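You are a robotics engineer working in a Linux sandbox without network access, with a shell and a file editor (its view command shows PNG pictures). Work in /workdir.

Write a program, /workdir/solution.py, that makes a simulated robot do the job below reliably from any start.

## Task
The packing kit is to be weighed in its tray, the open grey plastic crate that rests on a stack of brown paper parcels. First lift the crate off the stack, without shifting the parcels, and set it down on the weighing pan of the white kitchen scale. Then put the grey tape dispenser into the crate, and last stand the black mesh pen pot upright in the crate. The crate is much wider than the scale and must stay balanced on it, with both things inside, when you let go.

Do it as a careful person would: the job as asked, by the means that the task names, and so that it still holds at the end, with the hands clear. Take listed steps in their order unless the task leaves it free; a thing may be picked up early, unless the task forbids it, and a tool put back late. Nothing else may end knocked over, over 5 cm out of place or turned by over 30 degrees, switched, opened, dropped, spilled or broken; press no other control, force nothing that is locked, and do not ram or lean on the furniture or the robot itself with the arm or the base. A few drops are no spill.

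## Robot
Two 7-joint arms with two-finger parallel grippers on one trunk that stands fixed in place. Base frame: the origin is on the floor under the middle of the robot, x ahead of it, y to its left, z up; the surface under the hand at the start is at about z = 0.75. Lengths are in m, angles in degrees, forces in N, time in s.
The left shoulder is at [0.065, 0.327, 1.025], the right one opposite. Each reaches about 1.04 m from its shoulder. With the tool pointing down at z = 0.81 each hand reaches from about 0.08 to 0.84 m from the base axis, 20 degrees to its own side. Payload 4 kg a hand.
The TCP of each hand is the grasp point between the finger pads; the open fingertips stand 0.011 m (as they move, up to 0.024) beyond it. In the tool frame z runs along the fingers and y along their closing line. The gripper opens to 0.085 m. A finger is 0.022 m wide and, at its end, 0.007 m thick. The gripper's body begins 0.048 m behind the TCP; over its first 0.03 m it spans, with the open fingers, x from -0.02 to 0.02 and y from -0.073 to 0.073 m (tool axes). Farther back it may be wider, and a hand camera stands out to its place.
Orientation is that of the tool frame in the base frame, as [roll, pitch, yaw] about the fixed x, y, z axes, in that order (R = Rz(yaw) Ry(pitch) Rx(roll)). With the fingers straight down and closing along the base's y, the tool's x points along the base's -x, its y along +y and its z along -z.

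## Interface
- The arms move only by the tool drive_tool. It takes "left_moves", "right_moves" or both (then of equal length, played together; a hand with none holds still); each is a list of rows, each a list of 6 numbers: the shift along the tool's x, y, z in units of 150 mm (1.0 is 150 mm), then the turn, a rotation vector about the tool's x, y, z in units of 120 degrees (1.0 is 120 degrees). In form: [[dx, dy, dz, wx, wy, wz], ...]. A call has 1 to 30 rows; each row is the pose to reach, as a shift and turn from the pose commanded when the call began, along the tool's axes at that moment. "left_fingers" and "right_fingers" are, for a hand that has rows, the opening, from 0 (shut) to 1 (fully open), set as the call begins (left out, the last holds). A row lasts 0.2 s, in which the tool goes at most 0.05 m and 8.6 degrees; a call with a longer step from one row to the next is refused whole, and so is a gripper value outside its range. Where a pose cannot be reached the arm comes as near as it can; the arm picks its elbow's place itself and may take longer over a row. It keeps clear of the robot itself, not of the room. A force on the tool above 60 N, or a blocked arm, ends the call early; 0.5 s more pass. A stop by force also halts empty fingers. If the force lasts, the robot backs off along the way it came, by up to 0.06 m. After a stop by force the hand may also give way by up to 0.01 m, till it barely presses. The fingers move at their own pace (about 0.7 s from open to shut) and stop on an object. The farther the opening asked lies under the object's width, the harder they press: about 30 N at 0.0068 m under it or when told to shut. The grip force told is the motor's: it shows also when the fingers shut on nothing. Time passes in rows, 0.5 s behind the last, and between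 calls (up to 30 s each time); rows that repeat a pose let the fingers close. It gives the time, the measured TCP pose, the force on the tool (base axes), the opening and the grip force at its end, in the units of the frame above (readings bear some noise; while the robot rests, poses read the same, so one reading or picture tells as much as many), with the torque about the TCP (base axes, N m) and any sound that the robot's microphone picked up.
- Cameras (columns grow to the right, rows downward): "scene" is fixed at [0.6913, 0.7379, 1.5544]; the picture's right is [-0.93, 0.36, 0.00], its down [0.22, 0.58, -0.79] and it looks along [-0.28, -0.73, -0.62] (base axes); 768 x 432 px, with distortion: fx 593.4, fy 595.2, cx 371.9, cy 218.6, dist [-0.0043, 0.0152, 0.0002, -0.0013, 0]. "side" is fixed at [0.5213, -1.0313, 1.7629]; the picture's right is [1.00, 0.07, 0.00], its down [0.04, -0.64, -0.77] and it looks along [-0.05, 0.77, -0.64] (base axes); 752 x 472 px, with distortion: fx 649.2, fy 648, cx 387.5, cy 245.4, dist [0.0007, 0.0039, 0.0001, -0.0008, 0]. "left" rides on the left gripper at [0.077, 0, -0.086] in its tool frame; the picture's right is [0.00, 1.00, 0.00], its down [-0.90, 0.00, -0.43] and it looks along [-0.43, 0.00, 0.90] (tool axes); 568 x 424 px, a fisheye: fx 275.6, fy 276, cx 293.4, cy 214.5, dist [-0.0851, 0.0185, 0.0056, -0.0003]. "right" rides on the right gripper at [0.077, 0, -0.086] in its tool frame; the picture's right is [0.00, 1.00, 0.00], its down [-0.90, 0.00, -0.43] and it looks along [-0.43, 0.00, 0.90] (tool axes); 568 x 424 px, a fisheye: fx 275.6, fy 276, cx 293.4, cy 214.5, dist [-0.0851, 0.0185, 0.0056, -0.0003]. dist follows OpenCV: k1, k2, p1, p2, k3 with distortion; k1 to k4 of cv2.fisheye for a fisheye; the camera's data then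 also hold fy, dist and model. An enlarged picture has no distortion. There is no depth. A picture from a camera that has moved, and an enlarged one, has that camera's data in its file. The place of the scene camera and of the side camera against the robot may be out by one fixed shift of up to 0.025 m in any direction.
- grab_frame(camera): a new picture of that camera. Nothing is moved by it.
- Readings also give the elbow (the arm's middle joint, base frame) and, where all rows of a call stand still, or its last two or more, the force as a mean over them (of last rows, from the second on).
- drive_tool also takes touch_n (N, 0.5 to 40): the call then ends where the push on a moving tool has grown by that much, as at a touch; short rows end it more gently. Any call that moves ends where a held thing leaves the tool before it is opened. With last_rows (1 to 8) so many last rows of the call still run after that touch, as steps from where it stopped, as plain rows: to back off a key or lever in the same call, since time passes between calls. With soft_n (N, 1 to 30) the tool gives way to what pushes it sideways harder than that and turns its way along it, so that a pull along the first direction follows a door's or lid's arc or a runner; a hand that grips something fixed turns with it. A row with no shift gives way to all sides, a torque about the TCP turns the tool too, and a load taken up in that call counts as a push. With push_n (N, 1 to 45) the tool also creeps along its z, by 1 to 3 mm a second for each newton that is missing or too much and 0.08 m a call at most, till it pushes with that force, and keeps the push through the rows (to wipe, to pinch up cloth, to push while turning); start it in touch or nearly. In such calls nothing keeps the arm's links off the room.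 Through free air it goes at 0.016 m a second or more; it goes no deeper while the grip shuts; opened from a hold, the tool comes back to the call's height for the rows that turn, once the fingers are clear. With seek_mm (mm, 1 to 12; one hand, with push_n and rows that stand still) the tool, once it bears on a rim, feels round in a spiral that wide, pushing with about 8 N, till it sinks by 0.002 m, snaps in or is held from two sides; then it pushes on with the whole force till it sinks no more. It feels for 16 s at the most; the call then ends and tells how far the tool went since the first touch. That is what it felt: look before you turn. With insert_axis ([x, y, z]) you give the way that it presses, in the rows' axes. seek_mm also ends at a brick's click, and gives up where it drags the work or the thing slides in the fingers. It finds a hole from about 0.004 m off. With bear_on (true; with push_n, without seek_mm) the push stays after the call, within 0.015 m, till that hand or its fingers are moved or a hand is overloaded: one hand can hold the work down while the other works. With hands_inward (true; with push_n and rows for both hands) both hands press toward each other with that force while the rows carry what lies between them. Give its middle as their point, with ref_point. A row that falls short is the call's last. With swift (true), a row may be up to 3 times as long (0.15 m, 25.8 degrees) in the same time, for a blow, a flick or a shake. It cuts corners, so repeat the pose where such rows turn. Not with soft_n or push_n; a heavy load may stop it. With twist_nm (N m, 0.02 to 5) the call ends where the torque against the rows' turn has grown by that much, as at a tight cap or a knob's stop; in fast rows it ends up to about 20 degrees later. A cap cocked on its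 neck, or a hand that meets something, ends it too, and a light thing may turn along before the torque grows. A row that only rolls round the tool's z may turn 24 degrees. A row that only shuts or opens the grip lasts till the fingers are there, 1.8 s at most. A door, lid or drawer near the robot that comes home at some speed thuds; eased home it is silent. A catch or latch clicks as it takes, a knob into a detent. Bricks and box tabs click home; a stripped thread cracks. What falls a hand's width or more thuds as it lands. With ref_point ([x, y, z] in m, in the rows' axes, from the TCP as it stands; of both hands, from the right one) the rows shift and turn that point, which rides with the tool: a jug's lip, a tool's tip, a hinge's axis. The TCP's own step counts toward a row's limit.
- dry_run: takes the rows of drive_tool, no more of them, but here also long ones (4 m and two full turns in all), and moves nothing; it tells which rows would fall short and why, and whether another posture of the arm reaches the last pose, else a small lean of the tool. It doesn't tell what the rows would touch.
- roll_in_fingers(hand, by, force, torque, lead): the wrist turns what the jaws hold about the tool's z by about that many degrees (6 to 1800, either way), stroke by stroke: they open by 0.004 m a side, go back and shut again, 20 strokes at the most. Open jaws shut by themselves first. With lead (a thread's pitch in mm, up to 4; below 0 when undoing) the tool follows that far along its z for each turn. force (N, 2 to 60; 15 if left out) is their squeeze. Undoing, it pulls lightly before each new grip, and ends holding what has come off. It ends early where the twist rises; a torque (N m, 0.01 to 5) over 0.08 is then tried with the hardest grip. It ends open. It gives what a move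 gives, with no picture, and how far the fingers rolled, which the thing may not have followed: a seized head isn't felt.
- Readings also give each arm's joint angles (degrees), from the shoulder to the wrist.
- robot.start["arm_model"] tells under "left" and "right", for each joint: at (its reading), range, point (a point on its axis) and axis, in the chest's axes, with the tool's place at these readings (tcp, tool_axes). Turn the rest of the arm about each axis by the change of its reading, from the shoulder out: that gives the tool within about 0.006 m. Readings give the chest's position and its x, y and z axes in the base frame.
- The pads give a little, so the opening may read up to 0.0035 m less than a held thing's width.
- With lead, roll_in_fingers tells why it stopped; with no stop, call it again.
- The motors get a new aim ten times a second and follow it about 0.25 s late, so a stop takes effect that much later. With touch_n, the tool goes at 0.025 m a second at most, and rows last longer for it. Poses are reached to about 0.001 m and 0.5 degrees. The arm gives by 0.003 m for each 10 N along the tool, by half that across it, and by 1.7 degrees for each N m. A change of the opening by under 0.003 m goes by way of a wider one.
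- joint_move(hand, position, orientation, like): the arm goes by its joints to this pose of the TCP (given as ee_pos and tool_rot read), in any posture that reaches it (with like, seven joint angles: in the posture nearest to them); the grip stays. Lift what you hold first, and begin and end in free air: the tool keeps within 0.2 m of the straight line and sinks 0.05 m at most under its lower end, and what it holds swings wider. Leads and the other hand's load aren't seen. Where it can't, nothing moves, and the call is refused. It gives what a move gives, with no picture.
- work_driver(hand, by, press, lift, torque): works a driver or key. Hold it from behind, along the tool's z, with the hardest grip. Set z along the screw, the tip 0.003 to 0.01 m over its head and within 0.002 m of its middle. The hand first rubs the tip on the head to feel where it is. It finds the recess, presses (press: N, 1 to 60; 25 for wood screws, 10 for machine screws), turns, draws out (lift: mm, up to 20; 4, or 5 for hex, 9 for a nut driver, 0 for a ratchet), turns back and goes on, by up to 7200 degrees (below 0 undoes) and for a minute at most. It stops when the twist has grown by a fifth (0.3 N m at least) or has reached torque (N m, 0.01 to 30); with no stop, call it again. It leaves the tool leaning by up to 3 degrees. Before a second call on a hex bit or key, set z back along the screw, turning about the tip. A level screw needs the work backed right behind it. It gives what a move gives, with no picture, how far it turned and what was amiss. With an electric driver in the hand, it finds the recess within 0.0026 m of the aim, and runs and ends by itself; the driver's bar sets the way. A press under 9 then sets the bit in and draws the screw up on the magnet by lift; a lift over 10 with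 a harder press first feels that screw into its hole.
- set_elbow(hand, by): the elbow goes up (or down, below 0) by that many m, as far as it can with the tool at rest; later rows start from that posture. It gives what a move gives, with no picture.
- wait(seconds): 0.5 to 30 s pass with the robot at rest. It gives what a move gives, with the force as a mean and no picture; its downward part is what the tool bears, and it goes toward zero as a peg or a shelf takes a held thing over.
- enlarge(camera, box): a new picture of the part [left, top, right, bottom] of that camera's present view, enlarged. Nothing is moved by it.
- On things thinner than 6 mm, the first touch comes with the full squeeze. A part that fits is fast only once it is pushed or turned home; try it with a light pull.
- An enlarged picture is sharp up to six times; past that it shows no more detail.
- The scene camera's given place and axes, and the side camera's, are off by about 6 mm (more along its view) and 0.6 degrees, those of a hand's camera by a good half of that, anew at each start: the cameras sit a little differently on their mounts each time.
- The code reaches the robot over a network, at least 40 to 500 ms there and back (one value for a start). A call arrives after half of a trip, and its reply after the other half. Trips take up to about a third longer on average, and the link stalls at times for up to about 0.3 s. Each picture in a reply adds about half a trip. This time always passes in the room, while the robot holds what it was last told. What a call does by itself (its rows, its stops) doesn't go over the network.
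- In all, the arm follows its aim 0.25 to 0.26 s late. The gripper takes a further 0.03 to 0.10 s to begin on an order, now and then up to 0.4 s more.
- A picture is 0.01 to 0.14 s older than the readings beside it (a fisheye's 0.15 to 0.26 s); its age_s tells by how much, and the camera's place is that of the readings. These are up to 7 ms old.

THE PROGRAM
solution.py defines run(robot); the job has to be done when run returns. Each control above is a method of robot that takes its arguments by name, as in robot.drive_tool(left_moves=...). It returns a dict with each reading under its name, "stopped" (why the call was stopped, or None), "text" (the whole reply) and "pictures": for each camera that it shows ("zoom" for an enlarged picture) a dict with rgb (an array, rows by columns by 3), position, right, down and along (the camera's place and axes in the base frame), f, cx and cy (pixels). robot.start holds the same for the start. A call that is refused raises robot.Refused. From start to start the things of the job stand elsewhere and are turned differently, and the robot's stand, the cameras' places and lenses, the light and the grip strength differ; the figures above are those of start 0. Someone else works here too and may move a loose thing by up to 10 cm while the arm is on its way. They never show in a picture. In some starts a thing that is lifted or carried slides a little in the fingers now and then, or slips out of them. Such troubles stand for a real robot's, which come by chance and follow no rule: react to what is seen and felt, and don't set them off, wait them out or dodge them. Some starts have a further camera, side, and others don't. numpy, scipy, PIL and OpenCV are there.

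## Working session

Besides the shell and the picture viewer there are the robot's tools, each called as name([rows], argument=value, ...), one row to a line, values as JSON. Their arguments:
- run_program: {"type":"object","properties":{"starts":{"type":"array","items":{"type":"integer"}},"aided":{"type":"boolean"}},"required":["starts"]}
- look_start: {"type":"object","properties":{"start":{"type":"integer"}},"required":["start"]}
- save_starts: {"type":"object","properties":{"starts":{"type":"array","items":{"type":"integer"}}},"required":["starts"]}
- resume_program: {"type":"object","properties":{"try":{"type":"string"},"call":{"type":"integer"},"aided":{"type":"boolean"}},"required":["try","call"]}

Start 0 reads:
time_s: 0.0
left_ee_pos: [0.3854, 0.2515, 1.143]
left_tool_rot: [180.0, 0.1, -180.0]
left_contact_force: [0.6, 0.3, 0.5]
left_ft_torque: [0.01, -0.05, 0.02]
left_width: 0.085
left_grip_force: 0.1
left_joint angles: [119.3, -19.1, 82.4, 87.6, 19.0, 94.6, 144.3]
left_elbow: [0.1324, 0.4413, 1.4242]
right_ee_pos: [0.3664, -0.085, 1.1812]
right_tool_rot: [-180.0, 0.0, -180.0]
right_contact_force: [0.9, 0.6, -0.3]
right_ft_torque: [-0.01, 0.01, 0.0]
right_width: 0.0852
right_grip_force: 0.1
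right_joint angles: [38.4, 11.3, 0.0, 68.9, 0.0, 99.8, 141.5]
right_elbow: [0.1303, -0.2812, 1.438]
chest position: [0.0, 0.0, 1.0249]
chest axes: [[1.0, -0.0002, 0.0], [0.0002, 1.0, 0.0], [0.0, 0.0, 1.0]]
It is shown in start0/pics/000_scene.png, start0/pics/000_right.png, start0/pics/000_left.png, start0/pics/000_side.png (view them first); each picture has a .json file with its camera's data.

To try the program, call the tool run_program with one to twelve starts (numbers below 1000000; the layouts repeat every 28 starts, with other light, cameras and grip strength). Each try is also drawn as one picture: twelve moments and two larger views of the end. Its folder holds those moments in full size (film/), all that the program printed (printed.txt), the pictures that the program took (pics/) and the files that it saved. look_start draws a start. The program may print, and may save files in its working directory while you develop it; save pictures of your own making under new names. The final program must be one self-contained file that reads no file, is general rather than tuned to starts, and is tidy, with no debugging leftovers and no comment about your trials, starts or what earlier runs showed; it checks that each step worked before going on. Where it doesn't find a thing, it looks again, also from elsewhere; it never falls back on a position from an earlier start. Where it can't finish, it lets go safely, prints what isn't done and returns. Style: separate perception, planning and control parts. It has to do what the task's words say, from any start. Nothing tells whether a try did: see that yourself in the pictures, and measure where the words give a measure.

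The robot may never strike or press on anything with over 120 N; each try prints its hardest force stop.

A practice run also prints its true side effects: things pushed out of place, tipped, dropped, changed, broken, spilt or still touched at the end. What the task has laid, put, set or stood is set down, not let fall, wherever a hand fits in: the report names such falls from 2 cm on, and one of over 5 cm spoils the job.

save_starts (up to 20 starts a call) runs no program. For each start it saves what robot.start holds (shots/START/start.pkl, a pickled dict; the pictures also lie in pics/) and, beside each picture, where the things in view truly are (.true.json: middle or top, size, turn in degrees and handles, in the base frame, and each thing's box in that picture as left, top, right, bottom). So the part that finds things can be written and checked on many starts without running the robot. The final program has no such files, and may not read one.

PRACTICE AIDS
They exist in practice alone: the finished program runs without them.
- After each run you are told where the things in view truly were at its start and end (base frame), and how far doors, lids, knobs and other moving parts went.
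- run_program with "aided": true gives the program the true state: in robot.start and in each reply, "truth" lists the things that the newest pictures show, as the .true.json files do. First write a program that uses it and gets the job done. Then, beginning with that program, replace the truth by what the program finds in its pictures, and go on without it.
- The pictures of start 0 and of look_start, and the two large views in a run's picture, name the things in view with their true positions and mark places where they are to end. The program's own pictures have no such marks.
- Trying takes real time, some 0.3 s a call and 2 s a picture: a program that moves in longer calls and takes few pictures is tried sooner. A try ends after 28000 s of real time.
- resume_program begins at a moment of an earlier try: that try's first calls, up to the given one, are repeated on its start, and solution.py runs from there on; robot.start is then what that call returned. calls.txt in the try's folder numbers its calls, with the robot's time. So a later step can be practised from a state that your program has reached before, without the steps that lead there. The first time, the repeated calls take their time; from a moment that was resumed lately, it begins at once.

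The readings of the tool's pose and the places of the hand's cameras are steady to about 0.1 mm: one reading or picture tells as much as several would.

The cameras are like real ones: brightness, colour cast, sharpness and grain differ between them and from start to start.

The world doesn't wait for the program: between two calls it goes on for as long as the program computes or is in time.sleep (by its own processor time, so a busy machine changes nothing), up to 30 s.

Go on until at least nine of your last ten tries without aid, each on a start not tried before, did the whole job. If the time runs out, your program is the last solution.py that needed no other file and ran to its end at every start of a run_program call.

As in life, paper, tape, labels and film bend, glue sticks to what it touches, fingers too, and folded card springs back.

```bash
cd /workdir; ls -laR . | head -50; cat start0/pics/*.json; nproc; free -g; python3 -c "import sys, cv2, numpy, scipy; print(sys.version, cv2.__version__, numpy.__version__, scipy.__version__)"; pip list 2>/dev/null
```

```text
.:
total 16
drwxr-xr-x  4 agent agent 4096 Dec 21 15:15 .
drwxr-xr-x 22 root  root  4096 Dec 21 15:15 ..
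drwxr-xr-x  2 agent agent 4096 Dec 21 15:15 pics
drwxr-xr-x  3 agent agent 4096 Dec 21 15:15 start0

./pics:
total 8
drwxr-xr-x 2 agent agent 4096 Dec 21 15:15 .
drwxr-xr-x 4 agent agent 4096 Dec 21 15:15 ..

./start0:
total 12
drwxr-xr-x 3 agent agent 4096 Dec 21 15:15 .
drwxr-xr-x 4 agent agent 4096 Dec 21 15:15 ..
drwxr-xr-x 2 agent agent 4096 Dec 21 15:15 pics

./start0/pics:
total 1528
drwxr-xr-x 2 agent agent   4096 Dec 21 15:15 .
drwxr-xr-x 3 agent agent   4096 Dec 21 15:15 ..
-rw-r--r-- 1 agent agent    270 Jan  1  1970 000_left.json
-rw-r--r-- 1 agent agent 286999 Jan  1  1970 000_left.png
-rw-r--r-- 1 agent agent    272 Jan  1  1970 000_right.json
-rw-r--r-- 1 agent agent 324473 Jan  1  1970 000_right.png
-rw-r--r-- 1 agent agent    276 Jan  1  1970 000_scene.json
-rw-r--r-- 1 agent agent 478698 Jan  1  1970 000_scene.png
-rw-r--r-- 1 agent agent    276 Jan  1  1970 000_side.json
-rw-r--r-- 1 agent agent 440909 Jan  1  1970 000_side.png
{"position": [0.3088, 0.2518, 1.2294], "right": [0.0008, 1.0, 0.0003], "down": [0.9015, -0.0008, 0.4329], "along": [0.4329, -0.0, -0.9015], "f": 275.6, "cx": 293.4, "cy": 214.5, "fy": 276.0, "dist": [-0.0851, 0.0185, 0.0056, -0.0003], "model": "fisheye", "age_s": 0.206}{"position": [0.2881, -0.0841, 1.267], "right": [0.0014, 1.0, 0.0011], "down": [0.9023, -0.0018, 0.4311], "along": [0.4311, 0.0004, -0.9023], "f": 275.6, "cx": 293.4, "cy": 214.5, "fy": 276.0, "dist": [-0.0851, 0.0185, 0.0056, -0.0003], "model": "fisheye", "age_s": 0.206}{"position": [0.6913, 0.7379, 1.5544], "right": [-0.9331, 0.3596, 0.0], "down": [0.2223, 0.5769, -0.786], "along": [-0.2826, -0.7334, -0.6182], "f": 593.4, "cx": 371.9, "cy": 218.6, "fy": 595.2, "dist": [-0.0043, 0.0152, 0.0002, -0.0013, 0], "model": "radial", "age_s": 0.067}{"position": [0.5213,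 -1.0313, 1.7629], "right": [0.9978, 0.0662, 0.0], "down": [0.0423, -0.6383, -0.7686], "along": [-0.0509, 0.7669, -0.6397], "f": 649.2, "cx": 387.5, "cy": 245.4, "fy": 648.0, "dist": [0.0007, 0.0039, 0.0001, -0.0008, 0], "model": "radial", "age_s": 0.077}2
               total        used        free      shared  buff/cache   available
Mem:               3           0           3           0           0           3
Swap:              0           0           0
3.13.15 (main, Aug  5 2026, 12:25:43) [GCC 15.3.0] 4.12.0 2.3.5 1.16.1
```

View /workdir/start0/pics/000_scene.png

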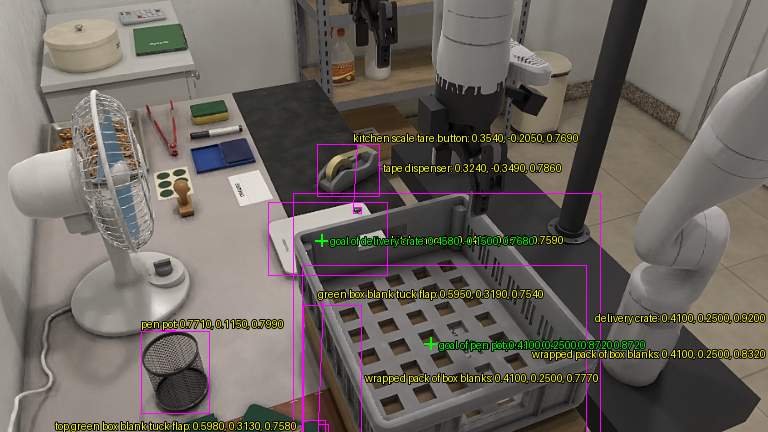

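View /workdir/start0/pics/000_side.png

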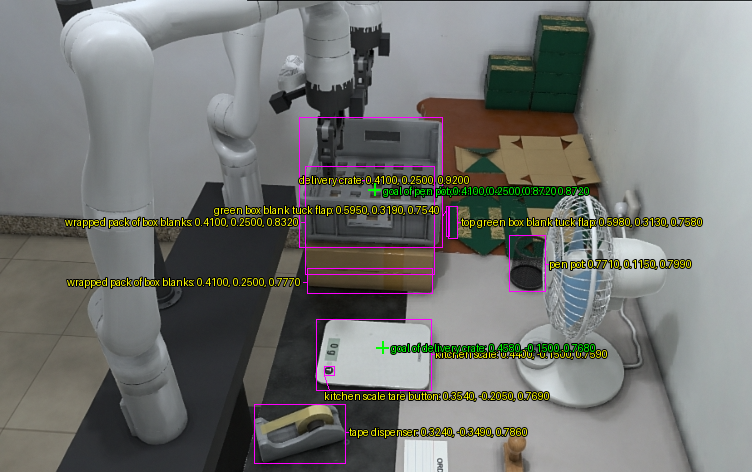

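View /workdir/start0/pics/000_left.png

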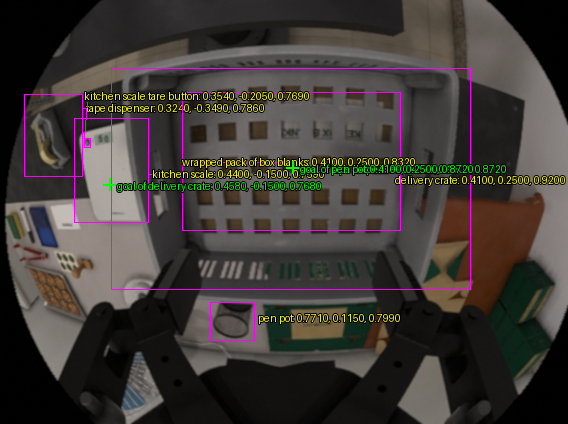

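View /workdir/start0/pics/000_right.png

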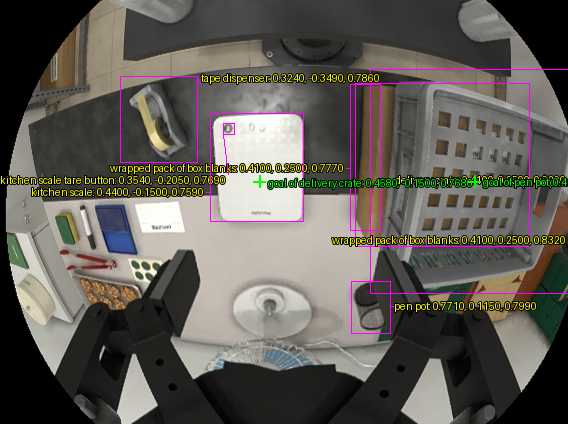

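save_starts(starts=[0,1,2,3,4,5,6,7,8,9,10,11,12,13,14,15,16,17,18,19])

```text
shots/0: start.pkl, pics/000_scene.true.json, pics/000_right.true.json, pics/000_left.true.json, pics/000_side.true.json
shots/1: start.pkl, pics/000_scene.true.json, pics/000_right.true.json, pics/000_left.true.json, pics/000_side.true.json
shots/2: start.pkl, pics/000_scene.true.json, pics/000_right.true.json, pics/000_left.true.json, pics/000_side.true.json
shots/3: start.pkl, pics/000_scene.true.json, pics/000_right.true.json, pics/000_left.true.json, pics/000_side.true.json
shots/4: start.pkl, pics/000_scene.true.json, pics/000_right.true.json, pics/000_left.true.json, pics/000_side.true.json
shots/5: start.pkl, pics/000_scene.true.json, pics/000_right.true.json, pics/000_left.true.json, pics/000_side.true.json
shots/6: start.pkl, pics/000_scene.true.json, pics/000_right.true.json, pics/000_left.true.json, pics/000_side.true.json
shots/7: start.pkl, pics/000_scene.true.json, pics/000_right.true.json, pics/000_left.true.json, pics/000_side.true.json
shots/8: start.pkl, pics/000_scene.true.json, pics/000_right.true.json, pics/000_left.true.json, pics/000_side.true.json
shots/9: start.pkl, pics/000_scene.true.json, pics/000_right.true.json, pics/000_left.true.json, pics/000_side.true.json
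shots/10: start.pkl, pics/000_scene.true.json, pics/000_right.true.json, pics/000_left.true.json, pics/000_side.true.json
shots/11: start.pkl, pics/000_scene.true.json, pics/000_right.true.json, pics/000_left.true.json, pics/000_side.true.json
shots/12: start.pkl, pics/000_scene.true.json, pics/000_right.true.json, pics/000_left.true.json, pics/000_side.true.json
shots/13: start.pkl, pics/000_scene.true.json, pics/000_right.true.json, pics/000_left.true.json, pics/000_side.true.json
shots/14: start.pkl, pics/000_scene.true.json, pics/000_right.true.json, pics/000_left.true.json, pics/000_side.true.json
shots/15: start.pkl, pics/000_scene.true.json, pics/000_right.true.json, pics/000_left.true.json, pics/000_side.true.json
shots/16: start.pkl, pics/000_scene.true.json, pics/000_right.true.json, pics/000_left.true.json, pics/000_side.true.json
shots/17: start.pkl, pics/000_scene.true.json, pics/000_right.true.json, pics/000_left.true.json, pics/000_side.true.json
shots/18: start.pkl, pics/000_scene.true.json, pics/000_right.true.json, pics/000_left.true.json, pics/000_side.true.json
shots/19: start.pkl, pics/000_scene.true.json, pics/000_right.true.json, pics/000_left.true.json, pics/000_side.true.json
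```

save_starts(starts=[20,21,22,23,24,25,26,27,28,29,30,31,32,33,34,35,36,37,38,39])

```text
shots/20: start.pkl, pics/000_scene.true.json, pics/000_right.true.json, pics/000_left.true.json, pics/000_side.true.json
shots/21: start.pkl, pics/000_scene.true.json, pics/000_right.true.json, pics/000_left.true.json, pics/000_side.true.json
shots/22: start.pkl, pics/000_scene.true.json, pics/000_right.true.json, pics/000_left.true.json, pics/000_side.true.json
shots/23: start.pkl, pics/000_scene.true.json, pics/000_right.true.json, pics/000_left.true.json, pics/000_side.true.json
shots/24: start.pkl, pics/000_scene.true.json, pics/000_right.true.json, pics/000_left.true.json, pics/000_side.true.json
shots/25: start.pkl, pics/000_scene.true.json, pics/000_right.true.json, pics/000_left.true.json, pics/000_side.true.json
shots/26: start.pkl, pics/000_scene.true.json, pics/000_right.true.json, pics/000_left.true.json, pics/000_side.true.json
shots/27: start.pkl, pics/000_scene.true.json, pics/000_right.true.json, pics/000_left.true.json, pics/000_side.true.json
shots/28: start.pkl, pics/000_scene.true.json, pics/000_right.true.json, pics/000_left.true.json, pics/000_side.true.json
shots/29: start.pkl, pics/000_scene.true.json, pics/000_right.true.json, pics/000_left.true.json, pics/000_side.true.json
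shots/30: start.pkl, pics/000_scene.true.json, pics/000_right.true.json, pics/000_left.true.json, pics/000_side.true.json
shots/31: start.pkl, pics/000_scene.true.json, pics/000_right.true.json, pics/000_left.true.json, pics/000_side.true.json
shots/32: start.pkl, pics/000_scene.true.json, pics/000_right.true.json, pics/000_left.true.json, pics/000_side.true.json
shots/33: start.pkl, pics/000_scene.true.json, pics/000_right.true.json, pics/000_left.true.json, pics/000_side.true.json
shots/34: start.pkl, pics/000_scene.true.json, pics/000_right.true.json, pics/000_left.true.json, pics/000_side.true.json
shots/35: start.pkl, pics/000_scene.true.json, pics/000_right.true.json, pics/000_left.true.json, pics/000_side.true.json
shots/36: start.pkl, pics/000_scene.true.json, pics/000_right.true.json, pics/000_left.true.json, pics/000_side.true.json
shots/37: start.pkl, pics/000_scene.true.json, pics/000_right.true.json, pics/000_left.true.json, pics/000_side.true.json
shots/38: start.pkl, pics/000_scene.true.json, pics/000_right.true.json, pics/000_left.true.json, pics/000_side.true.json
shots/39: start.pkl, pics/000_scene.true.json, pics/000_right.true.json, pics/000_left.true.json, pics/000_side.true.json
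```

```bash
cd /workdir; ls shots/0 shots/0/pics; cat shots/0/pics/000_scene.true.json; echo; python3 -c "
import pickle
s=pickle.load(open('shots/0/start.pkl','rb'))
for k,v in s.items():
    if k=='pictures':
        for c,p in v.items(): print(c,{a:(b if a!='rgb' else b.shape) for a,b in p.items()})
    else: print(k,repr(v))
"
```

```text
shots/0:
pics
start.pkl

shots/0/pics:
000_left.json
000_left.png
000_left.true.json
000_right.json
000_right.png
000_right.true.json
000_scene.json
000_scene.png
000_scene.true.json
000_side.json
000_side.png
000_side.true.json
{"time_s": 0.0, "things": [{"name": "delivery crate", "centre": [0.41, 0.25, 0.92], "size": [0.36, 0.3, 0.12], "yaw": -90.0, "tilt": 0, "foot_top_z": [0.86, 0.98], "handles": [[0.41, 0.425, 0.965], [0.41, 0.075, 0.965]], "box": [293, 193, 600, 446]}, {"name": "kitchen scale pan", "top": [0.458, -0.15, 0.768], "size": [0.146, 0.14], "yaw": -90.0}, {"name": "tape dispenser", "centre": [0.324, -0.349, 0.786], "size": [0.15, 0.058, 0.072], "yaw": 23.0, "tilt": 0, "foot_top_z": [0.75, 0.822], "box": [317, 144, 379, 196]}, {"name": "crate", "top": [0.41, 0.25, 0.872], "size": [0.322, 0.262], "yaw": -90.0}, {"name": "pen pot", "centre": [0.771, 0.115, 0.799], "size": [0.08, 0.08, 0.098], "yaw": -28.0, "tilt": 0, "foot_top_z": [0.75, 0.848], "box": [141, 331, 209, 413]}, {"name": "wrapped pack of box blanks", "centre": [0.41, 0.25, 0.832], "size": [0.4, 0.28, 0.055], "yaw": -90.0, "tilt": 0, "foot_top_z": [0.805, 0.86], "box": [302, 265, 586, 446]}, {"name": "wrapped pack of box blanks", "centre": [0.41, 0.25, 0.777], "size": [0.4, 0.28, 0.055], "yaw": -90.0, "tilt": 0, "foot_top_z": [0.75, 0.805], "box": [303, 305, 361, 446]}, {"name": "kitchen scale tare button", "centre": [0.354, -0.205, 0.769], "handles": [[0.354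, -0.205, 0.771]], "moves": "slides", "axis": [0.0, 0.0, -1.0], "now": -0.0, "shut_open": [0.0, 0.002], "box": [353, 207, 361, 213]}, {"name": "kitchen scale", "centre": [0.44, -0.15, 0.759], "size": [0.17, 0.22, 0.018], "yaw": -90.0, "tilt": 0, "foot_top_z": [0.75, 0.768], "box": [268, 202, 387, 275]}, {"name": "top green box blank tuck flap", "centre": [0.598, 0.313, 0.758], "moves": "turns", "axis": [0.02, -1.0, 0.0], "pivot": [0.608, 0.313, 0.757], "now": -0.1, "shut_open": [90.0, 0.0], "box": [303, 420, 325, 446]}, {"name": "green box blank tuck flap", "centre": [0.595, 0.319, 0.754], "moves": "turns", "axis": [0.02, -1.0, 0.0], "pivot": [0.605, 0.32, 0.754], "now": 0.0, "shut_open": [90.0, 0.0], "box": [318, 424, 328, 446]}]}
stopped None
text 'time_s: 0.0\nleft_ee_pos: [0.3854, 0.2515, 1.143]\nleft_tool_rot: [180.0, 0.1, -180.0]\nleft_contact_force: [0.6, 0.3, 0.5]\nleft_ft_torque: [0.01, -0.05, 0.02]\nleft_width: 0.085\nleft_grip_force: 0.1\nleft_joint angles: [119.3, -19.1, 82.4, 87.6, 19.0, 94.6, 144.3]\nleft_elbow: [0.1324, 0.4413, 1.4242]\nright_ee_pos: [0.3664, -0.085, 1.1812]\nright_tool_rot: [-180.0, 0.0, -180.0]\nright_contact_force: [0.9, 0.6, -0.3]\nright_ft_torque: [-0.01, 0.01, 0.0]\nright_width: 0.0852\nright_grip_force: 0.1\nright_joint angles: [38.4, 11.3, 0.0, 68.9, 0.0, 99.8, 141.5]\nright_elbow: [0.1303, -0.2812, 1.438]\nchest position: [0.0, 0.0, 1.0249]\nchest axes: [[1.0, -0.0002, 0.0], [0.0002, 1.0, 0.0], [0.0, 0.0, 1.0]]'
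time_s 0.0
left_ee_pos [0.3854, 0.2515, 1.143]
left_tool_rot [180.0, 0.1, -180.0]
left_contact_force [0.6, 0.3, 0.5]
left_ft_torque [0.01, -0.05, 0.02]
left_width 0.085
left_grip_force 0.1
left_joint angles [119.3, -19.1, 82.4, 87.6, 19.0, 94.6, 144.3]
left_elbow [0.1324, 0.4413, 1.4242]
right_ee_pos [0.3664, -0.085, 1.1812]
right_tool_rot [-180.0, 0.0, -180.0]
right_contact_force [0.9, 0.6, -0.3]
right_ft_torque [-0.01, 0.01, 0.0]
right_width 0.0852
right_grip_force 0.1
right_joint angles [38.4, 11.3, 0.0, 68.9, 0.0, 99.8, 141.5]
right_elbow [0.1303, -0.2812, 1.438]
chest position [0.0, 0.0, 1.0249]
chest axes [[1.0, -0.0002, 0.0], [0.0002, 1.0, 0.0], [0.0, 0.0, 1.0]]
scene {'position': array([0.6913, 0.7379, 1.5544]), 'right': array([-0.9331,  0.3596,  0.    ]), 'down': array([ 0.2223,  0.5769, -0.786 ]), 'along': array([-0.2826, -0.7334, -0.6182]), 'f': 593.4, 'cx': 371.9, 'cy': 218.6, 'fy': 595.2, 'dist': array([-0.0043,  0.0152,  0.0002, -0.0013,  0.    ]), 'model': 'radial', 'age_s': 0.067, 'rgb': (432, 768, 3)}
right {'position': array([ 0.2881, -0.0841,  1.267 ]), 'right': array([0.0014, 1.    , 0.0011]), 'down': array([ 0.9023, -0.0018,  0.4311]), 'along': array([ 4.311e-01,  4.000e-04, -9.023e-01]), 'f': 275.6, 'cx': 293.4, 'cy': 214.5, 'fy': 276.0, 'dist': array([-0.0851,  0.0185,  0.0056, -0.0003]), 'model': 'fisheye', 'age_s': 0.206, 'rgb': (424, 568, 3)}
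left {'position': array([0.3088, 0.2518, 1.2294]), 'right': array([8.e-04, 1.e+00, 3.e-04]), 'down': array([ 9.015e-01, -8.000e-04,  4.329e-01]), 'along': array([ 0.4329, -0.    , -0.9015]), 'f': 275.6, 'cx': 293.4, 'cy': 214.5, 'fy': 276.0, 'dist': array([-0.0851,  0.0185,  0.0056, -0.0003]), 'model': 'fisheye', 'age_s': 0.206, 'rgb': (424, 568, 3)}
side {'position': array([ 0.5213, -1.0313,  1.7629]), 'right': array([0.9978, 0.0662, 0.    ]), 'down': array([ 0.0423, -0.6383, -0.7686]), 'along': array([-0.0509,  0.7669, -0.6397]), 'f': 649.2, 'cx': 387.5, 'cy': 245.4, 'fy': 648.0, 'dist': array([ 0.0007,  0.0039,  0.0001, -0.0008,  0.    ]), 'model': 'radial', 'age_s': 0.077, 'rgb': (472, 752, 3)}
arm_model {'left': {'at': [119.3, -19.11, 82.45, 87.62, 19.04, 94.61, 144.31], 'range': [[-175.0, 175.0], [-126.0, 126.0], [-175.0, 175.0], [2.0, 145.0], [-175.0, 175.0], [-117.0, 117.0], [-175.0, 175.0]], 'point': [[0.06, 0.33, -0.1284], [0.0647, 0.3274, 0.0], [0.104, 0.3843, 0.1988], [0.134, 0.4396, 0.3996], [0.2991, 0.3137, 0.4189], [0.3848, 0.252, 0.4276], [0.385, 0.2517, 0.2601]], 'axis': [[0.0, 0.0, -1.0], [0.8721, -0.4894, 0.0], [0.1602, 0.2855, 0.9449], [0.5731, 0.7525, -0.3246], [0.8097, -0.5811, 0.0823], [0.583, 0.8125, 0.0005], [0.0019, -0.0007, -1.0]], 'slides': [False, False, False, False, False, False, False], 'tcp': [0.3853, 0.2516, 0.1181], 'tool_axes': [[-1.0, -0.0005, -0.0019], [-0.0005, 1.0, -0.0007], [0.0019, -0.0007, -1.0]]}, 'right': {'at': [38.41, 11.3, -0.03, 68.91, 0.0, 99.78, 141.55], 'range': [[-175.0, 175.0], [-126.0, 126.0], [-175.0, 175.0], [2.0, 145.0], [-175.0, 175.0], [-117.0, 117.0], [-175.0, 175.0]], 'point': [[0.06, -0.33, -0.1284], [0.0633, -0.3342, 0.0], [0.0996, -0.3136, 0.2063], [0.128, -0.283, 0.4126], [0.2849, -0.1503, 0.448], [0.3666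, -0.0853, 0.466], [0.3664, -0.0851, 0.2986]], 'axis': [[0.0, 0.0, 1.0], [-0.6212, 0.7836, 0.0], [-0.1536, -0.1218, -0.9806], [-0.6216, 0.7833, 0.0001], [-0.7719, -0.6126, -0.17], [-0.6216, 0.7833, 0.0001], [0.0, -0.0001, 1.0]], 'slides': [False, False, False, False, False, False, False], 'tcp': [0.3664, -0.0851, 0.1565], 'tool_axes': [[-1.0, 0.0003, 0.0], [0.0003, 1.0, 0.0001], [0.0, 0.0001, -1.0]]}}
```

```bash
cd /workdir; mkdir -p dev; cat > dev/summ.py <<'E'
import pickle, json, glob, numpy as np
for i in range(40):
    s=pickle.load(open(f'shots/{i}/start.pkl','rb'))
    T={}
    for f in glob.glob(f'shots/{i}/pics/*.true.json'):
        for t in json.load(open(f))['things']:
            T.setdefault(t['name'],t)
    def d(n):
        t=T.get(n)
        if not t: return n+' MISSING'
        return f"{t.get('centre',t.get('top'))} y{t.get('yaw')}"
    print(i,list(s['pictures']), 'L',s['left_ee_pos'],'R',s['right_ee_pos'],'chest',s['chest position'])
    print('   crate',d('delivery crate'),'scale',d('kitchen scale'),'pan',d('kitchen scale pan'))
    print('   tape',d('tape dispenser'),'pot',d('pen pot'), 'parcel', d('wrapped pack of box blanks'))
    print('   sizes',[T[n]['size'] for n in ['delivery crate','kitchen scale','kitchen scale pan','tape dispenser','pen pot'] if n in T], [n for n in T if n not in ['delivery crate','kitchen scale','kitchen scale pan','tape dispenser','pen pot','crate','wrapped pack of box blanks','kitchen scale tare button','top green box blank tuck flap','green box blank tuck flap']])
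E
python3 dev/summ.py
```

```text
0 ['scene', 'right', 'left', 'side'] L [0.3854, 0.2515, 1.143] R [0.3664, -0.085, 1.1812] chest [0.0, 0.0, 1.0249]
   crate [0.41, 0.25, 0.92] y-90.0 scale [0.44, -0.15, 0.759] y-90.0 pan [0.458, -0.15, 0.768] y-90.0
   tape [0.324, -0.349, 0.786] y23.0 pot [0.771, 0.115, 0.799] y-28.0 parcel [0.41, 0.25, 0.832] y-90.0
   sizes [[0.36, 0.3, 0.12], [0.17, 0.22, 0.018], [0.146, 0.14], [0.15, 0.058, 0.072], [0.08, 0.08, 0.098]] []
1 ['scene', 'right', 'left', 'side'] L [0.3997, 0.2273, 1.1109] R [0.4432, -0.1226, 1.1055] chest [0.0, 0.0001, 1.0247]
   crate [0.46, 0.3, 0.92] y-90.0 scale [0.49, -0.1, 0.759] y-90.0 pan [0.508, -0.1, 0.768] y-90.0
   tape [0.379, -0.492, 0.786] y-178.0 pot [0.69, 0.042, 0.799] y35.0 parcel [0.46, 0.3, 0.832] y-90.0
   sizes [[0.36, 0.3, 0.12], [0.17, 0.22, 0.018], [0.146, 0.14], [0.15, 0.058, 0.072], [0.08, 0.08, 0.098]] ['desk fan vanes']
2 ['scene', 'right', 'left', 'side'] L [0.4127, 0.2031, 1.1573] R [0.4481, -0.1026, 1.1269] chest [0.0002, 0.0002, 1.0249]
   crate [0.41, 0.3, 0.92] y-90.0 scale [0.44, -0.1, 0.759] y-90.0 pan [0.458, -0.1, 0.768] y-90.0
   tape [0.428, -0.451, 0.786] y53.0 pot [0.65, 0.154, 0.799] y153.0 parcel [0.41, 0.3, 0.832] y-90.0
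   sizes [[0.36, 0.3, 0.12], [0.17, 0.22, 0.018], [0.146, 0.14], [0.15, 0.058, 0.072], [0.08, 0.08, 0.098]] ['desk fan vanes']
3 ['scene', 'right', 'left', 'side'] L [0.4602, 0.289, 1.1031] R [0.4533, -0.0773, 1.0878] chest [0.0, 0.0001, 1.0246]
   crate [0.46, 0.35, 0.92] y-90.0 scale [0.49, -0.05, 0.759] y-90.0 pan [0.508, -0.05, 0.768] y-90.0
   tape [0.504, -0.406, 0.786] y90.0 pot [0.9, 0.179, 0.799] y-75.0 parcel [0.46, 0.35, 0.832] y-90.0
   sizes [[0.36, 0.3, 0.12], [0.17, 0.22, 0.018], [0.146, 0.14], [0.15, 0.058, 0.072], [0.08, 0.08, 0.098]] ['desk fan vanes', 'order card', 'top green box blank left dust flap', 'top green box blank lid']
4 ['scene', 'right', 'left', 'side'] L [0.3812, 0.2578, 1.1191] R [0.4447, -0.1171, 1.0963] chest [0.0001, 0.0, 1.0245]
   crate [0.46, 0.3, 0.92] y-90.0 scale [0.49, -0.1, 0.759] y-90.0 pan [0.508, -0.1, 0.768] y-90.0
   tape [0.389, -0.372, 0.786] y14.0 pot [0.673, 0.058, 0.799] y-135.0 parcel [0.46, 0.3, 0.832] y-90.0
   sizes [[0.36, 0.3, 0.12], [0.17, 0.22, 0.018], [0.146, 0.14], [0.15, 0.058, 0.072], [0.08, 0.08, 0.098]] ['desk fan vanes', 'order card']
5 ['scene', 'right', 'left', 'side'] L [0.3722, 0.2703, 1.1765] R [0.4428, -0.1238, 1.1218] chest [0.0001, -0.0002, 1.0248]
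   crate [0.51, 0.35, 0.92] y-90.0 scale [0.54, -0.05, 0.759] y-90.0 pan [0.558, -0.05, 0.768] y-90.0
   tape [0.424, -0.535, 0.786] y100.0 pot [0.83, 0.182, 0.799] y-106.0 parcel [0.51, 0.35, 0.832] y-90.0
   sizes [[0.36, 0.3, 0.12], [0.17, 0.22, 0.018], [0.146, 0.14], [0.15, 0.058, 0.072], [0.08, 0.08, 0.098]] []
6 ['scene', 'right', 'left', 'side'] L [0.402, 0.2231, 1.1738] R [0.4397, -0.1349, 1.1136] chest [-0.0001, 0.0, 1.025]
   crate [0.41, 0.3, 0.92] y-90.0 scale [0.44, -0.1, 0.759] y-90.0 pan [0.458, -0.1, 0.768] y-90.0
   tape [0.397, -0.419, 0.786] y-42.0 pot [0.622, 0.171, 0.799] y-18.0 parcel [0.41, 0.3, 0.832] y-90.0
   sizes [[0.36, 0.3, 0.12], [0.17, 0.22, 0.018], [0.146, 0.14], [0.15, 0.058, 0.072], [0.08, 0.08, 0.098]] ['desk fan vanes', 'order card']
7 ['scene', 'right', 'left', 'side'] L [0.4014, 0.2241, 1.1527] R [0.4385, -0.1379, 1.1151] chest [-0.0002, 0.0, 1.0246]
   crate [0.51, 0.25, 0.92] y-90.0 scale [0.54, -0.15, 0.759] y-90.0 pan [0.558, -0.15, 0.768] y-90.0
   tape [0.485, -0.454, 0.786] y175.0 pot [0.77, 0.066, 0.799] y53.0 parcel [0.51, 0.25, 0.832] y-90.0
   sizes [[0.36, 0.3, 0.12], [0.17, 0.22, 0.018], [0.146, 0.14], [0.15, 0.058, 0.072], [0.08, 0.08, 0.098]] []
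8 ['scene', 'right', 'left', 'side'] L [0.4368, 0.3225, 1.1247] R [0.439, -0.1368, 1.1317] chest [-0.0002, -0.0, 1.0247]
   crate [0.51, 0.35, 0.92] y-90.0 scale [0.54, -0.05, 0.759] y-90.0 pan [0.558, -0.05, 0.768] y-90.0
   tape [0.394, -0.461, 0.786] y-147.0 pot [0.791, 0.207, 0.799] y-165.0 parcel [0.51, 0.35, 0.832] y-90.0
   sizes [[0.36, 0.3, 0.12], [0.17, 0.22, 0.018], [0.146, 0.14], [0.15, 0.058, 0.072], [0.08, 0.08, 0.098]] []
9 ['scene', 'right', 'left', 'side'] L [0.3291, 0.1822, 1.1901] R [0.3578, -0.1155, 1.1658] chest [0.0001, 0.0001, 1.0247]
   crate [0.46, 0.3, 0.92] y-90.0 scale [0.49, -0.1, 0.759] y-90.0 pan [0.508, -0.1, 0.768] y-90.0
   tape [0.41, -0.52, 0.786] y-98.0 pot [0.685, 0.053, 0.799] y-145.0 parcel [0.46, 0.3, 0.832] y-90.0
   sizes [[0.36, 0.3, 0.12], [0.17, 0.22, 0.018], [0.146, 0.14], [0.15, 0.058, 0.072], [0.08, 0.08, 0.098]] []
10 ['scene', 'right', 'left', 'side'] L [0.3971, 0.232, 1.1817] R [0.4449, -0.116, 1.1008] chest [-0.0001, 0.0001, 1.0248]
   crate [0.41, 0.3, 0.92] y-90.0 scale [0.44, -0.1, 0.759] y-90.0 pan [0.458, -0.1, 0.768] y-90.0
   tape [0.33, -0.362, 0.786] y-71.0 pot [0.773, 0.137, 0.799] y123.0 parcel [0.41, 0.3, 0.832] y-90.0
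   sizes [[0.36, 0.3, 0.12], [0.17, 0.22, 0.018], [0.146, 0.14], [0.15, 0.058, 0.072], [0.08, 0.08, 0.098]] ['desk fan vanes', 'order card', 'desk fan speed dial']
11 ['scene', 'right', 'left', 'side'] L [0.4382, 0.1398, 1.12] R [0.3513, -0.135, 1.1745] chest [-0.0002, -0.0001, 1.0248]
   crate [0.46, 0.25, 0.92] y-90.0 scale [0.49, -0.15, 0.759] y-90.0 pan [0.508, -0.15, 0.768] y-90.0
   tape [0.383, -0.604, 0.786] y62.0 pot [0.669, 0.034, 0.799] y-171.0 parcel [0.46, 0.25, 0.832] y-90.0
   sizes [[0.36, 0.3, 0.12], [0.17, 0.22, 0.018], [0.146, 0.14], [0.15, 0.058, 0.072], [0.08, 0.08, 0.098]] []
12 ['scene', 'right', 'left', 'side'] L [0.4238, 0.1789, 1.1274] R [0.3463, -0.1466, 1.1604] chest [0.0002, 0.0001, 1.0247]
   crate [0.46, 0.3, 0.92] y-90.0 scale [0.49, -0.1, 0.759] y-90.0 pan [0.508, -0.1, 0.768] y-90.0
   tape [0.406, -0.569, 0.786] y-40.0 pot [0.825, 0.159, 0.799] y75.0 parcel [0.46, 0.3, 0.832] y-90.0
   sizes [[0.36, 0.3, 0.12], [0.17, 0.22, 0.018], [0.146, 0.14], [0.15, 0.058, 0.072], [0.08, 0.08, 0.098]] []
13 ['scene', 'right', 'left', 'side'] L [0.4338, 0.1529, 1.1193] R [0.4386, -0.1378, 1.126] chest [-0.0001, -0.0002, 1.0249]
   crate [0.51, 0.25, 0.92] y-90.0 scale [0.54, -0.15, 0.759] y-90.0 pan [0.558, -0.15, 0.768] y-90.0
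   tape [0.477, -0.59, 0.786] y-94.0 pot [0.794, 0.124, 0.799] y162.0 parcel [0.51, 0.25, 0.832] y-90.0
   sizes [[0.36, 0.3, 0.12], [0.17, 0.22, 0.018], [0.146, 0.14], [0.15, 0.058, 0.072], [0.08, 0.08, 0.098]] []
14 ['scene', 'right', 'left', 'side'] L [0.395, 0.2355, 1.148] R [0.4177, -0.1921, 1.0893] chest [-0.0001, -0.0001, 1.0247]
   crate [0.46, 0.3, 0.92] y-90.0 scale [0.49, -0.1, 0.759] y-90.0 pan [0.508, -0.1, 0.768] y-90.0
   tape [0.43, -0.588, 0.786] y107.0 pot [0.746, 0.126, 0.799] y-13.0 parcel [0.46, 0.3, 0.832] y-90.0
   sizes [[0.36, 0.3, 0.12], [0.17, 0.22, 0.018], [0.146, 0.14], [0.15, 0.058, 0.072], [0.08, 0.08, 0.098]] ['order card', 'desk fan vanes']
15 ['scene', 'right', 'left', 'side'] L [0.4265, 0.1722, 1.1459] R [0.4224, -0.1811, 1.0979] chest [-0.0, -0.0, 1.0249]
   crate [0.46, 0.3, 0.92] y-90.0 scale [0.49, -0.1, 0.759] y-90.0 pan [0.508, -0.1, 0.768] y-90.0
   tape [0.374, -0.541, 0.786] y-13.0 pot [0.703, 0.098, 0.799] y-163.0 parcel [0.46, 0.3, 0.832] y-90.0
   sizes [[0.36, 0.3, 0.12], [0.17, 0.22, 0.018], [0.146, 0.14], [0.15, 0.058, 0.072], [0.08, 0.08, 0.098]] ['order card', 'desk fan vanes']
16 ['scene', 'right', 'left', 'side'] L [0.4123, 0.2041, 1.1678] R [0.4243, -0.177, 1.1563] chest [-0.0001, 0.0001, 1.0247]
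   crate [0.46, 0.25, 0.92] y-90.0 scale [0.49, -0.15, 0.759] y-90.0 pan [0.508, -0.15, 0.768] y-90.0
   tape [0.493, -0.41, 0.786] y-92.0 pot [0.7, -0.151, 0.799] y87.0 parcel [0.46, 0.25, 0.832] y-90.0
   sizes [[0.36, 0.3, 0.12], [0.17, 0.22, 0.018], [0.146, 0.14], [0.15, 0.058, 0.072], [0.08, 0.08, 0.098]] ['desk fan vanes']
17 ['scene', 'right', 'left', 'side'] L [0.4135, 0.201, 1.0852] R [0.3618, -0.1027, 1.1491] chest [-0.0002, 0.0001, 1.0249]
   crate [0.46, 0.3, 0.92] y-90.0 scale [0.49, -0.1, 0.759] y-90.0 pan [0.508, -0.1, 0.768] y-90.0
   tape [0.453, -0.451, 0.786] y178.0 pot [0.882, 0.148, 0.799] y-59.0 parcel [0.46, 0.3, 0.832] y-90.0
   sizes [[0.36, 0.3, 0.12], [0.17, 0.22, 0.018], [0.146, 0.14], [0.15, 0.058, 0.072], [0.08, 0.08, 0.098]] []
18 ['scene', 'right', 'left', 'side'] L [0.3877, 0.2476, 1.1677] R [0.4546, -0.0676, 1.0962] chest [-0.0, 0.0001, 1.0247]
   crate [0.41, 0.35, 0.92] y-90.0 scale [0.44, -0.05, 0.759] y-90.0 pan [0.458, -0.05, 0.768] y-90.0
   tape [0.379, -0.359, 0.786] y134.0 pot [0.621, 0.181, 0.799] y-14.0 parcel [0.41, 0.35, 0.832] y-90.0
   sizes [[0.36, 0.3, 0.12], [0.17, 0.22, 0.018], [0.146, 0.14], [0.15, 0.058, 0.072], [0.08, 0.08, 0.098]] ['desk fan vanes', 'order card', 'desk fan speed dial', 'desk fan']
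19 ['scene', 'right', 'left', 'side'] L [0.4056, 0.2168, 1.1162] R [0.3538, -0.1274, 1.1648] chest [0.0003, -0.0001, 1.0247]
   crate [0.51, 0.3, 0.92] y-90.0 scale [0.54, -0.1, 0.759] y-90.0 pan [0.558, -0.1, 0.768] y-90.0
   tape [0.523, -0.529, 0.786] y47.0 pot [0.79, 0.146, 0.799] y-113.0 parcel [0.51, 0.3, 0.832] y-90.0
   sizes [[0.36, 0.3, 0.12], [0.17, 0.22, 0.018], [0.146, 0.14], [0.15, 0.058, 0.072], [0.08, 0.08, 0.098]] []
20 ['scene', 'right', 'left', 'side'] L [0.3914, 0.2417, 1.1319] R [0.4254, -0.175, 1.0884] chest [-0.0001, 0.0, 1.0249]
   crate [0.41, 0.3, 0.92] y-90.0 scale [0.44, -0.1, 0.759] y-90.0 pan [0.458, -0.1, 0.768] y-90.0
   tape [0.342, -0.379, 0.786] y-175.0 pot [0.654, -0.107, 0.799] y-150.0 parcel [0.41, 0.3, 0.832] y-90.0
   sizes [[0.36, 0.3, 0.12], [0.17, 0.22, 0.018], [0.146, 0.14], [0.15, 0.058, 0.072], [0.08, 0.08, 0.098]] ['desk fan vanes', 'order card', 'rubber stamp']
21 ['scene', 'right', 'left', 'side'] L [0.3365, 0.1684, 1.179] R [0.3647, -0.0928, 1.1804] chest [-0.0, 0.0, 1.0246]
   crate [0.51, 0.3, 0.92] y-90.0 scale kitchen scale MISSING pan [0.558, -0.1, 0.768] y-90.0
   tape [0.516, -0.539, 0.786] y-101.0 pot [0.776, 0.194, 0.799] y127.0 parcel [0.51, 0.3, 0.832] y-90.0
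   sizes [[0.36, 0.3, 0.12], [0.146, 0.14], [0.15, 0.058, 0.072], [0.08, 0.08, 0.098]] []
22 ['scene', 'right', 'left', 'side'] L [0.4055, 0.2169, 1.0901] R [0.4176, -0.1924, 1.1044] chest [-0.0002, 0.0001, 1.0248]
   crate [0.46, 0.25, 0.92] y-90.0 scale [0.49, -0.15, 0.759] y-90.0 pan [0.508, -0.15, 0.768] y-90.0
   tape [0.519, -0.41, 0.786] y91.0 pot [0.835, 0.079, 0.799] y104.0 parcel [0.46, 0.25, 0.832] y-90.0
   sizes [[0.36, 0.3, 0.12], [0.17, 0.22, 0.018], [0.146, 0.14], [0.15, 0.058, 0.072], [0.08, 0.08, 0.098]] ['desk fan vanes', 'order card']
23 ['scene', 'right', 'left', 'side'] L [0.3945, 0.2363, 1.1498] R [0.361, -0.1052, 1.1603] chest [0.0001, 0.0001, 1.0248]
   crate [0.46, 0.3, 0.92] y-90.0 scale [0.49, -0.1, 0.759] y-90.0 pan [0.508, -0.1, 0.768] y-90.0
   tape [0.343, -0.526, 0.786] y79.0 pot [0.823, 0.188, 0.799] y53.0 parcel [0.46, 0.3, 0.832] y-90.0
   sizes [[0.36, 0.3, 0.12], [0.17, 0.22, 0.018], [0.146, 0.14], [0.15, 0.058, 0.072], [0.08, 0.08, 0.098]] []
24 ['scene', 'right', 'left', 'side'] L [0.3994, 0.2279, 1.1352] R [0.448, -0.1038, 1.1073] chest [0.0, -0.0001, 1.0249]
   crate [0.41, 0.3, 0.92] y-90.0 scale [0.44, -0.1, 0.759] y-90.0 pan [0.458, -0.1, 0.768] y-90.0
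   tape [0.343, -0.343, 0.786] y16.0 pot [0.613, 0.153, 0.799] y-1.0 parcel [0.41, 0.3, 0.832] y-90.0
   sizes [[0.36, 0.3, 0.12], [0.17, 0.22, 0.018], [0.146, 0.14], [0.15, 0.058, 0.072], [0.08, 0.08, 0.098]] ['desk fan vanes', 'desk fan speed dial', 'order card']
25 ['scene', 'right', 'left', 'side'] L [0.4165, 0.1949, 1.164] R [0.449, -0.0993, 1.1155] chest [0.0, -0.0001, 1.0247]
   crate [0.46, 0.3, 0.92] y-90.0 scale [0.49, -0.1, 0.759] y-90.0 pan [0.508, -0.1, 0.768] y-90.0
   tape [0.389, -0.372, 0.786] y78.0 pot [0.684, 0.115, 0.799] y27.0 parcel [0.46, 0.3, 0.832] y-90.0
   sizes [[0.36, 0.3, 0.12], [0.17, 0.22, 0.018], [0.146, 0.14], [0.15, 0.058, 0.072], [0.08, 0.08, 0.098]] ['desk fan vanes']
26 ['scene', 'right', 'left', 'side'] L [0.4268, 0.3361, 1.1125] R [0.4454, -0.1139, 1.1192] chest [0.0, 0.0002, 1.0248]
   crate [0.46, 0.35, 0.92] y-90.0 scale [0.49, -0.05, 0.759] y-90.0 pan [0.508, -0.05, 0.768] y-90.0
   tape [0.389, -0.398, 0.786] y129.0 pot [0.871, 0.206, 0.799] y-103.0 parcel [0.46, 0.35, 0.832] y-90.0
   sizes [[0.36, 0.3, 0.12], [0.17, 0.22, 0.018], [0.146, 0.14], [0.15, 0.058, 0.072], [0.08, 0.08, 0.098]] ['desk fan vanes', 'order card']
27 ['scene', 'right', 'left', 'side'] L [0.3428, 0.1553, 1.1839] R [0.4353, -0.1476, 1.1117] chest [-0.0001, -0.0001, 1.0248]
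   crate [0.46, 0.25, 0.92] y-90.0 scale [0.49, -0.15, 0.759] y-90.0 pan [0.508, -0.15, 0.768] y-90.0
   tape [0.387, -0.601, 0.786] y43.0 pot [0.81, 0.129, 0.799] y-54.0 parcel [0.46, 0.25, 0.832] y-90.0
   sizes [[0.36, 0.3, 0.12], [0.17, 0.22, 0.018], [0.146, 0.14], [0.15, 0.058, 0.072], [0.08, 0.08, 0.098]] ['desk fan vanes']
28 ['scene', 'right', 'left', 'side'] L [0.3983, 0.2296, 1.1229] R [0.3549, -0.1247, 1.1494] chest [-0.0001, 0.0001, 1.0249]
   crate [0.41, 0.25, 0.92] y-90.0 scale [0.44, -0.15, 0.759] y-90.0 pan [0.458, -0.15, 0.768] y-90.0
   tape [0.324, -0.349, 0.786] y23.0 pot [0.771, 0.115, 0.799] y-28.0 parcel [0.41, 0.25, 0.832] y-90.0
   sizes [[0.36, 0.3, 0.12], [0.17, 0.22, 0.018], [0.146, 0.14], [0.15, 0.058, 0.072], [0.08, 0.08, 0.098]] []
29 ['scene', 'right', 'left', 'side'] L [0.399, 0.2283, 1.1746] R [0.3645, -0.0926, 1.1534] chest [0.0001, -0.0, 1.0246]
   crate [0.46, 0.3, 0.92] y-90.0 scale [0.49, -0.1, 0.759] y-90.0 pan [0.508, -0.1, 0.768] y-90.0
   tape [0.379, -0.492, 0.786] y-178.0 pot [0.69, 0.042, 0.799] y35.0 parcel [0.46, 0.3, 0.832] y-90.0
   sizes [[0.36, 0.3, 0.12], [0.17, 0.22, 0.018], [0.146, 0.14], [0.15, 0.058, 0.072], [0.08, 0.08, 0.098]] []
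30 ['scene', 'right', 'left', 'side'] L [0.4102, 0.208, 1.1588] R [0.4377, -0.1408, 1.1361] chest [0.0001, 0.0002, 1.0247]
   crate [0.41, 0.3, 0.92] y-90.0 scale [0.44, -0.1, 0.759] y-90.0 pan [0.458, -0.1, 0.768] y-90.0
   tape [0.428, -0.451, 0.786] y53.0 pot [0.65, 0.154, 0.799] y153.0 parcel [0.41, 0.3, 0.832] y-90.0
   sizes [[0.36, 0.3, 0.12], [0.17, 0.22, 0.018], [0.146, 0.14], [0.15, 0.058, 0.072], [0.08, 0.08, 0.098]] ['desk fan vanes']
31 ['scene', 'right', 'left', 'side'] L [0.4467, 0.3098, 1.0951] R [0.4544, -0.0721, 1.1015] chest [0.0004, -0.0001, 1.025]
   crate [0.46, 0.35, 0.92] y-90.0 scale [0.49, -0.05, 0.759] y-90.0 pan [0.508, -0.05, 0.768] y-90.0
   tape [0.504, -0.406, 0.786] y90.0 pot [0.9, 0.179, 0.799] y-75.0 parcel [0.46, 0.35, 0.832] y-90.0
   sizes [[0.36, 0.3, 0.12], [0.17, 0.22, 0.018], [0.146, 0.14], [0.15, 0.058, 0.072], [0.08, 0.08, 0.098]] ['desk fan vanes', 'top green box blank left dust flap', 'order card', 'top green box blank lid']
32 ['scene', 'right', 'left', 'side'] L [0.4734, 0.267, 1.0937] R [0.4361, -0.1455, 1.1023] chest [-0.0, -0.0, 1.0248]
   crate [0.46, 0.3, 0.92] y-90.0 scale [0.49, -0.1, 0.759] y-90.0 pan [0.508, -0.1, 0.768] y-90.0
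   tape [0.389, -0.372, 0.786] y14.0 pot [0.673, 0.058, 0.799] y-135.0 parcel [0.46, 0.3, 0.832] y-90.0
   sizes [[0.36, 0.3, 0.12], [0.17, 0.22, 0.018], [0.146, 0.14], [0.15, 0.058, 0.072], [0.08, 0.08, 0.098]] ['top green box blank left dust flap', 'desk fan vanes', 'top green box blank lid', 'order card']
33 ['scene', 'right', 'left', 'side'] L [0.4387, 0.321, 1.1426] R [0.3685, -0.0753, 1.1521] chest [-0.0, -0.0001, 1.0247]
   crate [0.51, 0.35, 0.92] y-90.0 scale [0.54, -0.05, 0.759] y-90.0 pan [0.558, -0.05, 0.768] y-90.0
   tape [0.424, -0.535, 0.786] y100.0 pot [0.83, 0.182, 0.799] y-106.0 parcel [0.51, 0.35, 0.832] y-90.0
   sizes [[0.36, 0.3, 0.12], [0.17, 0.22, 0.018], [0.146, 0.14], [0.15, 0.058, 0.072], [0.08, 0.08, 0.098]] []
34 ['scene', 'right', 'left', 'side'] L [0.3758, 0.265, 1.1717] R [0.4452, -0.1142, 1.1242] chest [0.0001, 0.0001, 1.0247]
   crate [0.41, 0.3, 0.92] y-90.0 scale [0.44, -0.1, 0.759] y-90.0 pan [0.458, -0.1, 0.768] y-90.0
   tape [0.397, -0.419, 0.786] y-42.0 pot [0.622, 0.171, 0.799] y-18.0 parcel [0.41, 0.3, 0.832] y-90.0
   sizes [[0.36, 0.3, 0.12], [0.17, 0.22, 0.018], [0.146, 0.14], [0.15, 0.058, 0.072], [0.08, 0.08, 0.098]] ['desk fan vanes']
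35 ['scene', 'right', 'left', 'side'] L [0.4317, 0.1582, 1.0982] R [0.3538, -0.1279, 1.1675] chest [0.0002, -0.0, 1.0249]
   crate [0.51, 0.25, 0.92] y-90.0 scale [0.54, -0.15, 0.759] y-90.0 pan [0.558, -0.15, 0.768] y-90.0
   tape [0.485, -0.454, 0.786] y175.0 pot [0.77, 0.066, 0.799] y53.0 parcel [0.51, 0.25, 0.832] y-90.0
   sizes [[0.36, 0.3, 0.12], [0.17, 0.22, 0.018], [0.146, 0.14], [0.15, 0.058, 0.072], [0.08, 0.08, 0.098]] []
36 ['scene', 'right', 'left', 'side'] L [0.4254, 0.3379, 1.1057] R [0.4415, -0.1286, 1.083] chest [-0.0001, 0.0, 1.0246]
   crate [0.51, 0.35, 0.92] y-90.0 scale [0.54, -0.05, 0.759] y-90.0 pan [0.558, -0.05, 0.768] y-90.0
   tape [0.394, -0.461, 0.786] y-147.0 pot [0.791, 0.207, 0.799] y-165.0 parcel [0.51, 0.35, 0.832] y-90.0
   sizes [[0.36, 0.3, 0.12], [0.17, 0.22, 0.018], [0.146, 0.14], [0.15, 0.058, 0.072], [0.08, 0.08, 0.098]] ['order card']
37 ['scene', 'right', 'left', 'side'] L [0.4178, 0.1914, 1.1541] R [0.3459, -0.1476, 1.1896] chest [-0.0001, -0.0, 1.0248]
   crate [0.46, 0.3, 0.92] y-90.0 scale kitchen scale MISSING pan [0.508, -0.1, 0.768] y-90.0
   tape [0.41, -0.52, 0.786] y-98.0 pot [0.685, 0.053, 0.799] y-145.0 parcel [0.46, 0.3, 0.832] y-90.0
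   sizes [[0.36, 0.3, 0.12], [0.146, 0.14], [0.15, 0.058, 0.072], [0.08, 0.08, 0.098]] []
38 ['scene', 'right', 'left', 'side'] L [0.3801, 0.2592, 1.1759] R [0.3716, -0.0587, 1.1414] chest [0.0001, 0.0001, 1.0249]
   crate [0.41, 0.3, 0.92] y-90.0 scale [0.44, -0.1, 0.759] y-90.0 pan [0.458, -0.1, 0.768] y-90.0
   tape [0.33, -0.362, 0.786] y-71.0 pot [0.773, 0.137, 0.799] y123.0 parcel [0.41, 0.3, 0.832] y-90.0
   sizes [[0.36, 0.3, 0.12], [0.17, 0.22, 0.018], [0.146, 0.14], [0.15, 0.058, 0.072], [0.08, 0.08, 0.098]] ['desk fan vanes']
39 ['scene', 'right', 'left', 'side'] L [0.3485, 0.1418, 1.158] R [0.4088, -0.2105, 1.1252] chest [0.0, -0.0002, 1.0247]
   crate [0.46, 0.25, 0.92] y-90.0 scale [0.49, -0.15, 0.759] y-90.0 pan [0.508, -0.15, 0.768] y-90.0
   tape [0.383, -0.604, 0.786] y62.0 pot [0.669, 0.034, 0.799] y-171.0 parcel [0.46, 0.25, 0.832] y-90.0
   sizes [[0.36, 0.3, 0.12], [0.17, 0.22, 0.018], [0.146, 0.14], [0.15, 0.058, 0.072], [0.08, 0.08, 0.098]] []
```

```bash
cd /workdir; cat > dev/sheet.py <<'E'
import cv2, sys, numpy as np
def sheet(files,out,cols,w):
    ims=[]
    for f in files:
        im=cv2.imread(f)
        if im is None: im=np.zeros((100,150,3),np.uint8)
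        ims.append((f,im))
    h=int(w*ims[0][1].shape[0]/ims[0][1].shape[1])
    rows=(len(ims)+cols-1)//cols
    S=np.zeros((rows*h,cols*w,3),np.uint8)
    for i,(f,im) in enumerate(ims):
        im=cv2.resize(im,(w,h),interpolation=cv2.INTER_AREA)
        cv2.putText(im,f[-34:],(3,12),0,0.4,(0,255,255),1)
        S[i//cols*h:(i//cols+1)*h,i%cols*w:(i%cols+1)*w]=im
    cv2.imwrite(out,S)
if __name__=='__main__':
    sheet(sys.argv[4:],sys.argv[1],int(sys.argv[2]),int(sys.argv[3]))
E
python3 dev/sheet.py dev/s1.png 3 640 $(for i in $(seq 0 11); do echo shots/$i/pics/000_scene.png; done)
python3 dev/sheet.py dev/s2.png 4 480 $(for i in $(seq 0 11); do echo shots/$i/pics/000_right.png; done)
```

```text
(no output)
```

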